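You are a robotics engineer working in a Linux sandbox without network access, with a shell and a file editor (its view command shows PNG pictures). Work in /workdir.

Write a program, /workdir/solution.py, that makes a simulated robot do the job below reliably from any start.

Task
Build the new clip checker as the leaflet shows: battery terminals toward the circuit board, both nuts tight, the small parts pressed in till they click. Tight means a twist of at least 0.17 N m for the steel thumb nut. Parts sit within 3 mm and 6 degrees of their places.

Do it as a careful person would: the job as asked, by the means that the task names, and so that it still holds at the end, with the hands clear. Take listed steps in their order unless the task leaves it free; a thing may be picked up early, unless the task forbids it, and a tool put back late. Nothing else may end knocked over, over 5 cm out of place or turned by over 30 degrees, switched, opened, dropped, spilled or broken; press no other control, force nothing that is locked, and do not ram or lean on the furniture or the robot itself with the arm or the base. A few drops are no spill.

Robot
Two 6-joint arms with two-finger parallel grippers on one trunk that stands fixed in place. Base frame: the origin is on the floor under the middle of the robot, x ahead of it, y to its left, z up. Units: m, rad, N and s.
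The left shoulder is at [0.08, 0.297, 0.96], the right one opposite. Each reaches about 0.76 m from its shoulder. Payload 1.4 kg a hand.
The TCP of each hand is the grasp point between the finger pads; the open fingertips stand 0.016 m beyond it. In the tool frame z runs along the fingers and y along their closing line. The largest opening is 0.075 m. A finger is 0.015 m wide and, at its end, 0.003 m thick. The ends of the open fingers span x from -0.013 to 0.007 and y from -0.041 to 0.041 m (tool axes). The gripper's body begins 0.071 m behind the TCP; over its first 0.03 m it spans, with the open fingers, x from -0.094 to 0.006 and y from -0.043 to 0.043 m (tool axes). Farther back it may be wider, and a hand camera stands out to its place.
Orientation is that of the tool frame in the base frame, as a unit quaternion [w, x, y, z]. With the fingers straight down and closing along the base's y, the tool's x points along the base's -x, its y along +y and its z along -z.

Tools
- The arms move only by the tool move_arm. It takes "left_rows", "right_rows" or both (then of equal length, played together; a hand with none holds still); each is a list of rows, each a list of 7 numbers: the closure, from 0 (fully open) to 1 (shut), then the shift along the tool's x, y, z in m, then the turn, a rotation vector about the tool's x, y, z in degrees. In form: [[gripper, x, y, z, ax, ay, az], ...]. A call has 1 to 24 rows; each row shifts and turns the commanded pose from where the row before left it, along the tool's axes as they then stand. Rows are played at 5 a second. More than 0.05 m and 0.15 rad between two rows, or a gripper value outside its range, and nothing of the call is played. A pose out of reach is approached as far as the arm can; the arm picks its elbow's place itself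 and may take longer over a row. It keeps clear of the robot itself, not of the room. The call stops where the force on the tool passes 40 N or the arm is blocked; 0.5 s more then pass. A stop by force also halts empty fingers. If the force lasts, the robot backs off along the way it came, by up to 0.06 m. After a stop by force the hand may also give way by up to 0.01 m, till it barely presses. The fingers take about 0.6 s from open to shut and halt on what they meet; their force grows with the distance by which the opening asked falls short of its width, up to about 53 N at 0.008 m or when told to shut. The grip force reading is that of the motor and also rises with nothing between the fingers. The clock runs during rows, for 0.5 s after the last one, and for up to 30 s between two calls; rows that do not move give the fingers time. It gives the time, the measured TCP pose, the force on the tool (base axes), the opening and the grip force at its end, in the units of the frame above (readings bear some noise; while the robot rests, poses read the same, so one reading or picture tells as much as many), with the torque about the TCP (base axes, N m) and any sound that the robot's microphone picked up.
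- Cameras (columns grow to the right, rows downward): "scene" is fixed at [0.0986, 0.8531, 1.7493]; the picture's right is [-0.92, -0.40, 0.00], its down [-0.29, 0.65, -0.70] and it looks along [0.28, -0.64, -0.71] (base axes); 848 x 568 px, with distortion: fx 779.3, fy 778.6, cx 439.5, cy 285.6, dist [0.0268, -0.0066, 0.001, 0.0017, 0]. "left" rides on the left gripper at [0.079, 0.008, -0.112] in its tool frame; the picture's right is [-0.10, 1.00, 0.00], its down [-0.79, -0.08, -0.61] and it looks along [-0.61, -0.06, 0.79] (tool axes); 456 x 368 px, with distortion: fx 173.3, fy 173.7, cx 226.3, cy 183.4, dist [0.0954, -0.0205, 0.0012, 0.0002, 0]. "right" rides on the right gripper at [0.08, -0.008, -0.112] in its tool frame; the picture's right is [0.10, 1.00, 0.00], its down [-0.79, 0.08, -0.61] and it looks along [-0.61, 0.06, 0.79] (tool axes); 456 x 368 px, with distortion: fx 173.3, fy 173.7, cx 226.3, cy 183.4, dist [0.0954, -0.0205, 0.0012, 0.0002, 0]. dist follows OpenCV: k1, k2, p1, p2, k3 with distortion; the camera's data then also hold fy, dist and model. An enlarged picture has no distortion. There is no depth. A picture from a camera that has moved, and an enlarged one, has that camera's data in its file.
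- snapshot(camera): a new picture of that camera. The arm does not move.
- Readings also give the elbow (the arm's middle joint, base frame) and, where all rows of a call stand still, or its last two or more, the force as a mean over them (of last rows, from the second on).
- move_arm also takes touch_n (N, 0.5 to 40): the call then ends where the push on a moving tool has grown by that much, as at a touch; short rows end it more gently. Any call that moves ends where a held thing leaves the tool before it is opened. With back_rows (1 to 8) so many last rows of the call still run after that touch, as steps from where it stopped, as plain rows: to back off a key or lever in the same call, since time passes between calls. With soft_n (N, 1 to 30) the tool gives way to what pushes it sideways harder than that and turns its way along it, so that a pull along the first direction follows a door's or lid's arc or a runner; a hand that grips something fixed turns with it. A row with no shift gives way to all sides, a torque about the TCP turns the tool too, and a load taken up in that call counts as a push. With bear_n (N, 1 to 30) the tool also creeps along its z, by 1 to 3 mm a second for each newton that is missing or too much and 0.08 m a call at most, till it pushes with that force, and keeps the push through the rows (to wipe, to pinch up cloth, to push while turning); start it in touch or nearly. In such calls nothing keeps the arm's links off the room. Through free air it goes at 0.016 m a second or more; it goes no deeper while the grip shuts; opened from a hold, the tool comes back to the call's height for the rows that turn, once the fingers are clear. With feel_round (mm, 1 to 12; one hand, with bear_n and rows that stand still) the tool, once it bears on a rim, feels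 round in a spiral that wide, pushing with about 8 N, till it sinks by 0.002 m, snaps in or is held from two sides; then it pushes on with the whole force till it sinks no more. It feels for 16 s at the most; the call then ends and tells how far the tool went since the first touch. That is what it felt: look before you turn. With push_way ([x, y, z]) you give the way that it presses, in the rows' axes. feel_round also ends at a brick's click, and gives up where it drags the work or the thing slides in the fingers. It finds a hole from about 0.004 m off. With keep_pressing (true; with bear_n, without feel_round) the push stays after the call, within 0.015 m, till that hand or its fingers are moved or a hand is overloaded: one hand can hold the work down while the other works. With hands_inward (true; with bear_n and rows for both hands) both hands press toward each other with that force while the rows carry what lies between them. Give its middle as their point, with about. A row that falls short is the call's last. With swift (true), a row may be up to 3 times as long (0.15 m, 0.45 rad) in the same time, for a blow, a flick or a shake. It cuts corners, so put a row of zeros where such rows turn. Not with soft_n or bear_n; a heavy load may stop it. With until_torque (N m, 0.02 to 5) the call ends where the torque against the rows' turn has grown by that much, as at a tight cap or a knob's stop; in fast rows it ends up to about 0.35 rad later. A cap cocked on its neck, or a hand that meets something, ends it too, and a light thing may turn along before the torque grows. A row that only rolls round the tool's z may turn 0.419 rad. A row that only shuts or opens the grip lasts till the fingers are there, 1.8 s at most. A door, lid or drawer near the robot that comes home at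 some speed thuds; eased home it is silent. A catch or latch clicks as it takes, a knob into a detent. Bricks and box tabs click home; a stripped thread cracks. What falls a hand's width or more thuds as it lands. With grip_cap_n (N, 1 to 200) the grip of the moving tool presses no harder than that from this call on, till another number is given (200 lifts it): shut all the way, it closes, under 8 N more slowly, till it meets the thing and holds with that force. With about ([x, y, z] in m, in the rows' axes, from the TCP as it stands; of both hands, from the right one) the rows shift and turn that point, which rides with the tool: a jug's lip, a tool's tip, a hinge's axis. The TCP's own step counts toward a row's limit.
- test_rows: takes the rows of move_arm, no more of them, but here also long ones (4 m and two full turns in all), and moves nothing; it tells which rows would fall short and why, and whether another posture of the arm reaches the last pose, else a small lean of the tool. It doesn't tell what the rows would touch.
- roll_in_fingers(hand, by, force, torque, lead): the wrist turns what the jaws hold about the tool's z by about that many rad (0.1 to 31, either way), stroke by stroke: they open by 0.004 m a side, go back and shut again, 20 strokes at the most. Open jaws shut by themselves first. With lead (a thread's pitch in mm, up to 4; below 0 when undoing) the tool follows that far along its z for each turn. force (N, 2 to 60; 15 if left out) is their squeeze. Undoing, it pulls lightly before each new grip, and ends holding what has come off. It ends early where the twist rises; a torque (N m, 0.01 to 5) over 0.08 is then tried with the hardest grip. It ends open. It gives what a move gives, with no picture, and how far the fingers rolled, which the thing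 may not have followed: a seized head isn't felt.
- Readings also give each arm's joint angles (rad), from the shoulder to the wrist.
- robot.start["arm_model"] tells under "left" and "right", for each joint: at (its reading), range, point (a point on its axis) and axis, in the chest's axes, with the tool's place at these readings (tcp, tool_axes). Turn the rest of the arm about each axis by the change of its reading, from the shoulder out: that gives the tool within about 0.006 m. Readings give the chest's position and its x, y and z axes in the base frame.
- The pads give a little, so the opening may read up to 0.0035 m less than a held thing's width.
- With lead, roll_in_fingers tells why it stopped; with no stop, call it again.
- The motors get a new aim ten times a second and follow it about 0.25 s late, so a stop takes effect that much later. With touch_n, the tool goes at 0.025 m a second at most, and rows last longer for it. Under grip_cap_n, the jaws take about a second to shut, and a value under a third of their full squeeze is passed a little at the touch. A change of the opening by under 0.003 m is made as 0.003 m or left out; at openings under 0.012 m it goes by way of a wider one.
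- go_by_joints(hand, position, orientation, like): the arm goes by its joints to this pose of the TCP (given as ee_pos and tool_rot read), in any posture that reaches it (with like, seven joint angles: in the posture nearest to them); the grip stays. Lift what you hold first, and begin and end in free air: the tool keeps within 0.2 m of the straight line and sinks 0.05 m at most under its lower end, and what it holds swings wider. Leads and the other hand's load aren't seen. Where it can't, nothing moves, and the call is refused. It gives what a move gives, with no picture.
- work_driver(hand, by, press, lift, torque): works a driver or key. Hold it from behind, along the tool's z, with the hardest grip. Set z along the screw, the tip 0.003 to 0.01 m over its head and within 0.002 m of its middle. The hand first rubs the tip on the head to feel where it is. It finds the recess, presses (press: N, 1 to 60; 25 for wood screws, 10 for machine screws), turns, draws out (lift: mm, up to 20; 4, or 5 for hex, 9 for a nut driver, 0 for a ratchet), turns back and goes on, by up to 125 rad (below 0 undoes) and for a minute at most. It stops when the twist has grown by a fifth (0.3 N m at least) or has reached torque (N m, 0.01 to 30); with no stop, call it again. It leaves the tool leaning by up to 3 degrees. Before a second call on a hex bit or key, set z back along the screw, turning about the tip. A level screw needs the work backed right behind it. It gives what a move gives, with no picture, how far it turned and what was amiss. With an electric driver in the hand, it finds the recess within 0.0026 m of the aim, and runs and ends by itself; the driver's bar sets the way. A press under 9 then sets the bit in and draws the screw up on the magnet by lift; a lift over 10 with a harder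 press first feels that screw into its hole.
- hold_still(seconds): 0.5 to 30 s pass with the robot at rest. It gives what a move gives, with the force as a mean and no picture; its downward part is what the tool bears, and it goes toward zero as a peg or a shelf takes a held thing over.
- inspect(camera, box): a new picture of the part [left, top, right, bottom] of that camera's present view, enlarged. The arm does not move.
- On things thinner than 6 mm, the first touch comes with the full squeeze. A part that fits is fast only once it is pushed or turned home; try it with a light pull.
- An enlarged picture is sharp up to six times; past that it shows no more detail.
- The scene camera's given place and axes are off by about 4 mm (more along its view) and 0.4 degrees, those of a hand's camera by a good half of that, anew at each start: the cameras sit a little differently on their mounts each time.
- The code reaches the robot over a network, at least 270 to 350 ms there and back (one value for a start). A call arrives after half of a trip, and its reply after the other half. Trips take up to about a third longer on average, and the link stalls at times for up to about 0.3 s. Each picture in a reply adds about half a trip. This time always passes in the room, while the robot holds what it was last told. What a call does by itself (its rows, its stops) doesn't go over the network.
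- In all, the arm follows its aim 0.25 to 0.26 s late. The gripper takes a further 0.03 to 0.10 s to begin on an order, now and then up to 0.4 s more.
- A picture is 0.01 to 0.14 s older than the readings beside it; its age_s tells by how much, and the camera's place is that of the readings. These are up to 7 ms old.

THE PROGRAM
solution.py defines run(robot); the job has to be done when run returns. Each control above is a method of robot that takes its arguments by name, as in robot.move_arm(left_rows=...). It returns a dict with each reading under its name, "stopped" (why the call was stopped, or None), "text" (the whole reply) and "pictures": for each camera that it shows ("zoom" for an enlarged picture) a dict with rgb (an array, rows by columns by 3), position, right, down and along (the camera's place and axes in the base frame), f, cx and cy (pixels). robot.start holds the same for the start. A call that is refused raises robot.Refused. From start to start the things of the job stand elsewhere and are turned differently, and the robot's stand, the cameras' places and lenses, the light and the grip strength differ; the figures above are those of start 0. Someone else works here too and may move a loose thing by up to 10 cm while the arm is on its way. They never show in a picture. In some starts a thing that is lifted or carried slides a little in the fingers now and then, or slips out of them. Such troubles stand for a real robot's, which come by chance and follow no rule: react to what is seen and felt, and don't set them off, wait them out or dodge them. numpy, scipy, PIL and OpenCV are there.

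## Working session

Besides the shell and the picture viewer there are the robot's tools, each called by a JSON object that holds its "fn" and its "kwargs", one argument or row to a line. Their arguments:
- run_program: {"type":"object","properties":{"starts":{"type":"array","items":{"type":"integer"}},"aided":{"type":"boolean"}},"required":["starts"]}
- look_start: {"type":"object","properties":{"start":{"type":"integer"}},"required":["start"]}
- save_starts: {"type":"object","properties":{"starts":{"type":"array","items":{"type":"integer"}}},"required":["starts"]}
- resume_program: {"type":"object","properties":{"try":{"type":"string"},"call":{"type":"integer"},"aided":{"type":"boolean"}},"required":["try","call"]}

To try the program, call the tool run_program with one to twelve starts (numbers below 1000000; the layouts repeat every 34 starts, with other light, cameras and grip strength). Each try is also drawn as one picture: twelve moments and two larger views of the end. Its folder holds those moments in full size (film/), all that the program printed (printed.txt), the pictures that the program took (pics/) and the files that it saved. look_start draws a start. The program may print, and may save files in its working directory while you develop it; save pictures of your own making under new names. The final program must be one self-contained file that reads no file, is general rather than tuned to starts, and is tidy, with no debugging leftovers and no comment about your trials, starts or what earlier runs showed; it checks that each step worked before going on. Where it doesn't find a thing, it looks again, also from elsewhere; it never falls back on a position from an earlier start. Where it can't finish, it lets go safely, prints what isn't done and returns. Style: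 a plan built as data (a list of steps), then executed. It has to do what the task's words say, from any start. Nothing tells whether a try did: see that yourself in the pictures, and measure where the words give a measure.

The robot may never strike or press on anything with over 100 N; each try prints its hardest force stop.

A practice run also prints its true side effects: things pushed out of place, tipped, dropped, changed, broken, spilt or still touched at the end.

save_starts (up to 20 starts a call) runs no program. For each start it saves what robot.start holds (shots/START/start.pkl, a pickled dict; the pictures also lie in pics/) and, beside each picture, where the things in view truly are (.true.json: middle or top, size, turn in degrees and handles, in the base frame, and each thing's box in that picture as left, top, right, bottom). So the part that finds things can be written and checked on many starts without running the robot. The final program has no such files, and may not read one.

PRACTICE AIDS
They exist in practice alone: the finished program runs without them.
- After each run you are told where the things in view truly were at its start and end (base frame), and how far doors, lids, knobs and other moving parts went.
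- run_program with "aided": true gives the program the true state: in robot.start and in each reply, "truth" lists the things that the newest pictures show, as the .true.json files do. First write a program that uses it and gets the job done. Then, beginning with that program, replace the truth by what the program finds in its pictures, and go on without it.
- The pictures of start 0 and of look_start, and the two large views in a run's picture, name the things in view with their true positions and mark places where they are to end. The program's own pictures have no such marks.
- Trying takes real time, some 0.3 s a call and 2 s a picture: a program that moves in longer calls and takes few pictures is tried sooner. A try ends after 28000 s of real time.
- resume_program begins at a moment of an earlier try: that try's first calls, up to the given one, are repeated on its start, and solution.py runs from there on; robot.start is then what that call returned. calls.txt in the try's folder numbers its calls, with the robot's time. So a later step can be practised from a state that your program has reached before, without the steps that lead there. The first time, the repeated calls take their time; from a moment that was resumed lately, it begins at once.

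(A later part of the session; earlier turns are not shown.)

View /workdir/dev/v.png

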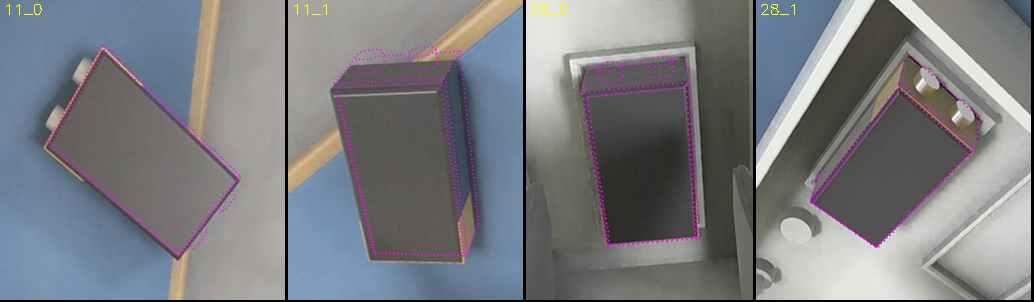

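```bash
cd /workdir; wc -l dev/src/*
```

```text
    90 dev/src/a_geometry.py
   133 dev/src/b_shapes.py
   245 dev/src/c_pictures.py
   311 dev/src/d_arm.py
   253 dev/src/e_bench.py
   103 dev/src/f_moving.py
   366 dev/src/g_finding.py
   297 dev/src/h_grips.py
   169 dev/src/i_handling.py
   203 dev/src/j_building.py
    46 dev/src/k_plan.py
  2216 total
```

```bash
cd /workdir/dev; cat src/g_*
```

```text
# ---------------------------------------------------------------- Finding the case and the parts

# So many millimetres of its edges make a plain view of the case.
PLAIN_VIEW = 550


class Finder(Mover):
    """Finds out where the case and the parts truly are."""

    def find_case(self, arm):
        """Looks over the table from above till the case shows."""
        for place in [(0.46, 0.05), (0.46, -0.08), (0.46, 0.2), (0.58, 0.05), (0.35, 0.05)]:
            heading = np.arctan2(place[1] - 0.3 * arm.side, place[0]) / DEG
            axes = leaning(heading, 22)
            eye = np.r_[place, MAT] + 0.38 * (leaning(heading, 32) @ -UP)
            arm.jump(np.clip(arm.joints_for(pose(axes, eye - axes @ arm.eye[:3, 3])), LOW + 0.05, HIGH - 0.05))
            self.active = arm
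            picture = arm.picture(np.r_[place, MAT], 0.17)
            guesses = [pose(rot(2, yaw * DEG), (place[0] + x, place[1] + y, MAT))
                       for x, y, yaw in grid([-0.08, 0, 0.08], [-0.08, 0, 0.08], np.arange(0, 360, 6))]
            spread = deviation(15, 5)
            fit = locate(CASE, guesses, [picture], 0.05, spread, 12)
            fit = polish(CASE, fit, [picture], spread, deviation(2, 2), 10)
            trace_fit('case', CASE, fit, [picture])  # dev
            if fit.share > 0.36 and fit.length > 900:
                heading = fit.pose[:3, 0]
                return pose(rot(2, np.arctan2(heading[1], heading[0])), np.r_[fit.pose[:2, 3], MAT])
        raise Trouble('the case is nowhere to be seen')

    def calibration_postures(self, arm, count):
        """Postures that show the case and differ as much as they can, in the order of a short tour."""
        relief, middle = self.bench.relief(), self.bench.case[:3, 3] + 0.02 * UP
        towards = [unit(np.r_[x, y, 2.2]) for x, y in grid([-1, 0, 1], [-1, 0, 1])]
        q = np.concatenate([self.viewpoints(arm, relief, middle, distance, toward, (10, 17))[0]
                            for distance in (0.23, 0.3) for toward in towards])
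        tools = arm.true_pose(q)
        q = q[(np.min(relief.room(arm, tools, WIDEST, relief.wide), 0) > 0.04) & (tools[:, 2, 3] > MAT + 0.085)
              & ((tools @ arm.eye)[:, 2, 3] > MAT + 0.18)]
        chosen = [arm.joints]
        for _ in range(count):
            chosen.append(q[np.argmax(norm((q[:, None] - chosen) * (2, 1, 1, 1, 2, 0.7), axis=2).min(1))])
        tour = [chosen.pop(0)]
        while chosen:
            tour.append(chosen.pop(np.argmin(abs(np.array(chosen) - tour[-1]).max(1))))
        return tour[1:]

    def calibrate(self, arm, anchored):
        """Learns how an arm's readings are off, from pictures of the case in many postures."""
        bench, shots, sightings = self.bench, [], []
        for q in self.calibration_postures(arm, 11):
            self.travel(arm, q)
            if not shots:
                arm.find_fingers()
            picture = arm.picture(bench.case[:3, 3] + 0.02 * UP, 0.13 if len(sightings) < 2 else 0.105)
            picture.hide_behind([(fingers(arm.opening), arm.pose)])
            shots.append((picture, arm.joints, arm.ordered - arm.joints, arm.opening))
            turns = [-4, -2, 0, 2, 4] if len(sightings) < 2 else [-1.5, 0, 1.5]
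            guesses = [nudge(bench.case, np.r_[0, 0, 0, turn * DEG]) for turn in grid(turns, turns, turns)]
            spread = deviation(15, 5)
            fit = locate(CASE, guesses, [picture], 0.05, spread, 4)
            fit = polish(CASE, fit, [picture], spread, deviation(1, 1.5), 8)
            if fit.share > 0.35:
                sightings.append((*shots[-1][1:3], picture.view @ fit.pose))
                bench.case = arm.calibrate(sightings, bench.case, anchored)
        for _ in range(2):
            sightings, tones = [], []
            for picture, q, lag, opening in shots:
                tool = arm.true_pose(q, lag)
                picture.stand(tool @ arm.eye)
                picture.hide_behind([(fingers(opening), tool)])
                fit = refine(CASE, bench.case, [picture], deviation(5, 2), reaches=(5, 3, 3))
                fit = polish(CASE, fit, [picture], deviation(5, 2), deviation(0.7, 0.5), 2)
                if fit.share > 0.35:
                    sightings.append((q, lag, picture.view @ fit.pose))
                    tones.append(picture.colour(move(fit.pose, 0.8 * CASE.points), 70))
            if len(sightings) < 7:
                raise Trouble(f'the {arm.name} camera does not show the case well')
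            bench.case = arm.calibrate(sightings, bench.case, anchored)
        arm.white = np.median(tones, 0)
        trace('calibrated', arm.name, len(sightings), 'rms', arm.residual.std(0) * 1e3, 'faults', arm.faults * 1e3, 'case', bench.case[:3, 3] * 1e3, 'worst', abs(arm.residual[:, :3]).max(1) * 1e3)  # dev

    def share_out_offsets(self):
        """Weighs where each arm and the scene camera put the case, so that the arms know their true reach."""
        bench, shot = self.bench, self.robot.start['pictures']['scene']
        lens = np.array([[shot['f'], 0, shot['cx']], [0, shot['f'], shot['cy']], [0, 0, 1]])
        rgb = cv2.resize(cv2.undistort(shot['rgb'], lens, np.array(shot['dist'])), None, fx=2, fy=2,
                         interpolation=cv2.INTER_CUBIC)
        pictures = [Picture(rgb, 2 * shot['f'], 2 * lens[:2, 2] + 0.5, camera_pose(shot), np.full(3, 128.0))]
        spread = deviation((20, 20, 0.01), (0.5, 0.5, 1))
        fit = polish(CASE, locate(CASE, [bench.case], pictures, 0.06, spread, 1), pictures, spread,
                     deviation((2, 2, 0), 0.3), 6)
        weight = 2.5 * (fit.share > 0.3)
        error = (weight * (fit.pose - bench.case)[:2, 3] - sum(arm.faults[18:20] for arm in self.arms)) / (2 + weight)
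        bench.case = shift(*error) @ bench.case
        for arm in self.arms:
            arm.faults[18:20] += error
        trace('shared out', fit.share, error * 1e3, 'case', bench.case[:3, 3] * 1e3)  # dev

    def get_bearings(self):
        for arm in self.arms:
            arm.jump(self.waiting_joints(arm))
            arm.open_to(WIDEST)
        self.bench.case = self.find_case(self.arms[0])
        for arm in self.arms:
            self.calibrate(arm, anchored=arm is not self.arms[0])
        self.share_out_offsets()

    @staticmethod
    def fit_case(picture, shape, case):
        """The fit of the case to a picture, or None. The less of it shows, the nearer to the given pose it must be."""
        spread = deviation((4, 4, 2), 0.6)
        fit = refine(shape, case, [picture], spread)
        if fit.length > PLAIN_VIEW:
            guesses = shift(z=np.arange(-8, 9, 4) * MM) @ case
            fit = best_of([fit, locate(shape, guesses, [picture], 14 * MM, spread, 3, prior=case)])
        fit = polish(shape, fit, [picture], spread, deviation(0.8, 0.25), 4, case)
        trace_fit('case', shape, fit, [picture], 'moved', offset(case, fit.pose) / deviation(1, 1))  # dev
        return fit if fit.share > 0.3 and fit.strain < min((fit.length - 250) / 20, 25) else None

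    def align(self, picture, part):
        """Corrects the camera of a picture just taken by where it shows the case. Tells whether it could.

        A part that covers the case is taken as a piece of it.
        """
        bench, hand, tool = self.bench, fingers(self.active.opening), self.active.pose
        shape, screens = bench.assembly, bench.things()[1:]
        if part.pose is not None and part.kind.shape is PANEL:
            shape, screens = shape.joined(PANEL, inv(bench.case) @ part.pose), bench.things(part)[1:]
        picture.hide_behind(screens + [(hand, tool)])
        fit = self.fit_case(picture, shape, bench.case)
        correction = np.eye(4) if fit is None else bench.case @ inv(fit.pose)
        picture.stand(correction @ picture.camera)
        picture.hide_behind(bench.things(part) + [(hand, correction @ tool)])
        return fit is not None

    def survey_places(self, between=False):
        """Places whose pictures cover the work area, in the order of a tour; or places between those."""
        (u0, v0), (u1, v1) = 0.9 * WORK_AREA if between else WORK_AREA
        us, vs = np.linspace(u0, u1, 11)[1 - between::2], np.linspace(v0, v1, 9)[1 - between::2]
        places = [(u, v, 0.005) for k, u in enumerate(us) for v in vs[::(-1) ** k]]
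        return move(self.bench.case, np.array(places[::-1]))

    def guesses(self, kind, spot, step, tilts, perched=False):
        """Poses in which a part may lie at a spot: flat, or also tilted if it is on something or at the mat's rim."""
        if perched or self.bench.over_case(spot):
            return np.concatenate([pose(kind.orientations(step, tilts), spot + z * MM * UP) for z in (-4, 3)])
        depth = self.bench.mat_depth(spot) / (kind.shape.radius + 4 * MM)
        level = TABLE + (MAT - TABLE) * np.clip(0.6 + depth, 0, 1)
        return kind.resting(kind.orientations(step, tilts if abs(depth) < 1 else ()), spot, level)

    def open_spots(self, tiles, known, area):
        """Spots of an area that none of the known things explains; those in a tile's middle come first."""
        relief = Relief(known)
        spots = [(norm(tile.project(spot) / tile.size - 0.5), spot) for tile in tiles for spot in tile.spots
                 if tile.shows(spot, 3 * MM) and relief.height(relief.wide, spot) < MAT]
        spots = np.array([spot for _, spot in sorted(spots, key=lambda pair: pair[0])]).reshape(-1, 3)
        return spots[self.bench.within(area, spots)]

    def matches(self, name, spots, tiles, least=0.33):
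        """Rough fits of a kind of part near those of the spots that have its colour."""
        kind, done = KINDS[name], []
        radius = kind.shape.radius
        around = np.c_[grid([-1, 0, 1], [-1, 0, 1]), np.zeros(9)]
        for spot in spots:
            if any(norm(spot - other) < np.clip(0.6 * radius, 8 * MM, 25 * MM) for other in done):
                continue
            pictures = sorted((tile for tile in tiles if tile.shows(spot, 3 * MM)),
                              key=lambda tile: abs(tile.project(spot) / tile.size - 0.5).max())[:2]
            if min(kind.colour_miss(pictures[0], spot + (5 * aside + 2 * around) * MM) for aside in around) > 0.16:
                continue
            done.append(spot)
            guesses = self.guesses(kind, spot, 5 if radius > 0.06 else 10 if radius > 0.025 else 15, (30,) * kind.round)
            spread, reach = deviation((5, 5, 3), 10 if radius < 0.06 else 4), 0.25 * radius + min(0.8 * radius, 25 * MM)
            fit = locate(kind.shape, guesses, pictures, reach, spread, 3, slack=2 * MM)
            if fit.share > least and kind.has_colour(pictures, fit.pose):
                yield name, fit

    def leads(self, parts, tiles, duds, area):
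        """The likeliest place for each of the parts, as names and poses; large parts are looked for first."""
        known, leads = self.bench.things() + [(CORNER_BLOCKS, self.bench.case)], []
        for least, most in ((0.06, 1), (0.04, 0.06), (0.02, 0.04), (0, 0.02)):
            names = [part.name for part in parts if least < part.kind.shape.radius <= most]
            spots = self.open_spots(tiles, known, area) if names else []
            found = [match for name in dict.fromkeys(names) for match in self.matches(name, spots, tiles)]
            for name, fit in sorted(found, key=lambda match: -match[1].worth * match[1].share):
                others = [(shape, T) for shape, T in known if shape is not CORNER_BLOCKS]
                others += [(shape, T) for shape, T in duds if shape is KINDS[name].shape]
                apart = all(norm((fit.pose - T)[:2, 3]) > shape.high[:2].min() + 5 * MM for shape, T in others)
                if name in names and apart:
                    names.remove(name)
                    leads.append((name, fit.pose))
                    known.append((KINDS[name].shape, fit.pose))
                    trace('lead', name, f'{fit.share:.2f}', fit.pose[:3, 3] * 1e3)  # dev
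        return leads

    def close_view(self, kind, T, pictures, border=16 * MM, part=None):
        """Adds a close picture of a part, from above or from another side than the earlier ones."""
        point, radius, toward = T[:3, 3], kind.shape.radius, UP
        if pictures:
            heading = np.arctan2(point[1] - 0.3 * self.active.side, point[0])
            sides = rot(2, heading + np.array([-2.2, 2.2, -1.2, 1.2, np.pi])) @ unit(np.array([0.7, 0, 1]))
            taken = unit(np.array([picture.camera[:3, 3] for picture in pictures]) - point)
            toward = sides[np.argmin((sides @ taken.T).max(1))]
        pictures.append(self.view(point, radius + border, 0.17 + 0.4 * radius, toward, part))

    def close_fits(self, kind, spot, pictures):
        """Fits of the different ways in which a part may lie in close pictures, best first."""
        shape = kind.shape
        tilts = (18, 36, 54) if kind.round else (18, 36) if shape.radius < 0.03 else (18,) * (shape.radius < 0.04)
        options = dict(spread=deviation((5, 5, 3), 10 if shape.radius < 0.06 else 4), slack=1.5 * MM)
        step, fits = 4 if shape.radius > 0.04 else 10, []
        fit = locate(shape, self.guesses(kind, spot, step, tilts), pictures, 12 * MM, keep=12, **options)
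        if fit.share < 0.48 and kind.perches(spot) and not self.bench.over_case(spot):
            guesses = self.guesses(kind, spot, step, (12, 24, 36, 48), True)
            perched = locate(shape, guesses, pictures, 12 * MM, keep=20, **options)
            fit = perched if perched.share > max(fit.share + 0.1, 0.45) else fit
        for flip in kind.look_alikes[:1 if shape.radius > 0.04 else None]:
            start = refine(shape, fit.pose @ flip, pictures, slips=fit.slips, **options)
            fits.append(polish(shape, start, pictures, jolt=deviation(0.5, 0.05 / shape.radius), tries=5, **options))
        if shape is BATTERY:
            return [max(fits, key=lambda fit: sum(picture.colour(move(fit.pose, GOLD_BAND), 90) @ (1, 0, -1)
                                                  for picture in pictures))]
        return sorted(fits, key=lambda fit: -fit.share if shape is LENS else -fit.worth)

    @staticmethod
    def in_doubt(kind, ways):
        """Whether it takes more pictures to tell if a part lies there, and in which of the ways."""
        best = ways[0]
        on_its_dome = kind.shape is LENS and best.pose[2, 2] < -0.8
        return 0.33 < best.share < 0.52 or on_its_dome or any(way.worth > 0.88 * best.worth for way in ways[1:])

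    def set_down(self, kind, fit, pictures):
        """The pose of a fit, made to rest on the mat or table, and to lie flat there, if it nearly does."""
        if fit.share > 0.45 and move(fit.pose, kind.shape.points)[:, 2].min() > MAT + 8 * MM:
            return fit.pose
        depth = self.bench.mat_depth(fit.pose[:3, 3])
        astride = abs(depth) < kind.shape.radius + 3 * MM
        T = kind.levelled(fit.pose, (3 if astride else 8) * min(1, 0.03 / kind.shape.radius))
        if T is None:
            return kind.resting(fit.pose[:3, :3], fit.pose[:3, 3], TABLE if astride or depth < 0 else MAT)
        T = refine(kind.shape, T, pictures, deviation(3, (0.01, 0.01, 4)), slack=1.5 * MM, slips=fit.slips).pose
        return kind.resting(T[:3, :3], T[:3, 3], MAT if depth > -4 * MM else TABLE)

    def examine(self, parts, name, T):
        """Looks closely at a lead. Gives the one of the parts that lies there, with its pose set, or None."""
        pictures = []
        for _ in range(2):
            self.close_view(KINDS[name], T, pictures)
        rivals = {part.name: part for part in parts if part.kind.resembles(KINDS[name])}
        fits = {part: self.close_fits(part.kind, T[:3, 3], pictures) for part in rivals.values()}
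        part = max(fits, key=lambda part: fits[part][0].share * fits[part][0].worth)
        ways = fits[part]
        while len(pictures) < 4 and self.in_doubt(part.kind, ways):
            self.close_view(part.kind, ways[0].pose, pictures)
            ways = self.close_fits(part.kind, ways[0].pose[:3, 3], pictures)
        trace_fit(part.name, part.kind.shape, ways[0], pictures, 'lead', name, 'ways', np.array([w.worth for w in ways[:4]]), 'rivals', {p.name: round(float(f[0].share), 2) for p, f in fits.items() if p is not part})  # dev
        likely, possible = (self.bench.within(area, ways[0].pose[:3, 3]) for area in (WORK_AREA, WIDER_AREA))
        if possible and ways[0].share > (0.38 if likely else 0.48):
            part.see(self.set_down(part.kind, ways[0], pictures))
            return part

    def search(self, parts, tours, area):
        """Looks over the places of one tour after the other, till all of these parts are found."""
        missing, duds, tiles = list(parts), [], []
        for part in parts:
            part.lose()
        for places in filter(len, tours):
            for place in places if missing else ():
                with suppress(Trouble):
                    tiles.append(self.view(place, 0.083, 0.26))
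            for _ in range(2):
                leads = self.leads(missing, tiles, duds, area) if missing else []
                for name, T in sorted(leads, key=lambda lead: -lead[1][1, 3] * self.active.side):
                    duds.append((KINDS[name].shape, T))
                    if any(part.kind.resembles(KINDS[name]) for part in missing):
                        with suppress(Trouble):
                            found = self.examine(missing, name, T)
                            missing = [part for part in missing if part is not found]
                            for part in missing:
                                if found is None and part.name == name and part.last is None:
                                    part.last = T[:3, 3]
        trace('missing', [part.name for part in missing])  # dev

    def search_missing(self):
        """Looks for the missing parts where they were last seen, round there, and then everywhere."""
        missing, places = [part for part in self.bench.parts if part.pose is None], self.survey_places()
        lasts = np.array([np.r_[part.last[:2], MAT] for part in missing if part.last is not None]).reshape(-1, 3)
        ring = (lasts[:, None] + 0.06 * np.array([(1, 1, 0), (1, -1, 0), (-1, -1, 0), (-1, 1, 0)])).reshape(-1, 3)
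        near = (norm(places[:, None] - lasts, axis=2) < 0.16).any(1)
        tours = [lasts, ring, places[near], places[~near], self.survey_places(between=True)]
        self.search(missing, tours, WIDER_AREA)

    def survey(self):
        self.search(self.bench.parts, [self.survey_places()], WORK_AREA)
        self.search_missing()

    def aligned_views(self, part, T):
        """Pictures of a part at a pose in the case, from different sides, and aligned on the case where that shows."""
        arm, border, taken, aligned = self.active, 32 * MM, [], []
        part.see(T)
        while len(aligned) < 2 and len(taken) < 4:
            if not taken and norm((arm.pose - T)[:3, 3]) < 0.08:
                taken.append(arm.picture(T[:3, 3], part.kind.shape.radius + border))
            else:
                self.close_view(part.kind, T, taken, border, part)
            aligned += taken[-1:] * self.align(taken[-1], part)
        return aligned or taken[-2:]

    def stray_fit(self, part, pictures):
        """The fit of a part that may lie in any way near its pose in the case, or None if it does not show."""
        kind, bare = part.kind, [picture.without(self.bench.assembly, self.bench.case) for picture in pictures]
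        fit = self.close_fits(kind, part.pose[:3, 3], bare)[0]
        trace_fit('stray ' + part.name, kind.shape, fit, pictures, 'colour', kind.has_colour(pictures, fit.pose))  # dev
        striking = kind.tint != GREY or kind.lightest < 1
        if fit.share > (0.25 if striking else 0.34) and kind.has_colour(pictures, fit.pose):
            return fit

    def measure(self, part, expected):
        """Finds how a part lies that was put into the case."""
        shape, pictures = part.kind.shape, self.aligned_views(part, expected)
        options = dict(spread=deviation(2, 3), slack=0.2 * MM, prior=expected)
        fit = polish(shape, refine(shape, expected, pictures, **options), pictures, tries=8,
                     jolt=deviation(1, 0.04 / shape.radius), **options)
        trace_fit('measure ' + part.name, shape, fit, pictures, 'off', offset(inv(self.bench.case) @ expected, inv(self.bench.case) @ part.kind.nearest(fit.pose, expected)) / deviation(1, 1))  # dev
        if fit.share < 0.44:
            stray = self.stray_fit(part, pictures)
            fit = (stray if stray and stray.share > fit.share else fit) if fit.share > 0.35 else stray
        if fit is None:
            part.lose()
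            raise Trouble(f'the {part.name} does not show where it was put')
        part.see(fit.pose)

    def search_case(self, part):
        """Looks for a part that has fallen into the case or onto it."""
        bench, relief, tiles = self.bench, self.bench.relief(), []
        for place in move(bench.case, np.array([(-40, -28, 25), (40, -28, 25), (40, 28, 25), (-40, 28, 25)]) * MM):
            with suppress(Trouble):
                tile = self.view(place, 0.07, 0.22)
                self.align(tile, part)
                tiles.append(tile.without(bench.assembly, bench.case))
        spots = move(bench.case, grid(np.arange(-72, 73, 12), np.arange(-54, 55, 12), [0]) * MM)
        spots[:, 2] = relief.height(relief.near, spots) + 8 * MM
        spots = [spot for spot in spots if any(tile.shows(spot, 3 * MM) for tile in tiles)]
        leads = [fit for _, fit in self.matches(part.name, spots, tiles, 0.23)]
        for _ in range(3):
            if not leads:
                break
            lead = best_of(leads)
            leads = [other for other in leads if norm((other.pose - lead.pose)[:2, 3]) > 10 * MM]
            with suppress(Trouble):
                fit = self.stray_fit(part, self.aligned_views(part, lead.pose))
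                if fit is not None:
                    part.see(fit.pose)
                    return
            part.pose = None

    def find_again(self, part):
        """Looks for a lost part on the table and in the case, and at last for all parts anew."""
        searches = [self.search_missing, lambda: self.search_case(part)]
        if part.last is not None and self.bench.over_case(part.last, 15 * MM):
            searches.reverse()
        for search in searches + [self.survey]:
            if part.pose is None:
                search()
        if part.pose is None:
            raise Hopeless(f'the {part.name} is nowhere to be seen')
```

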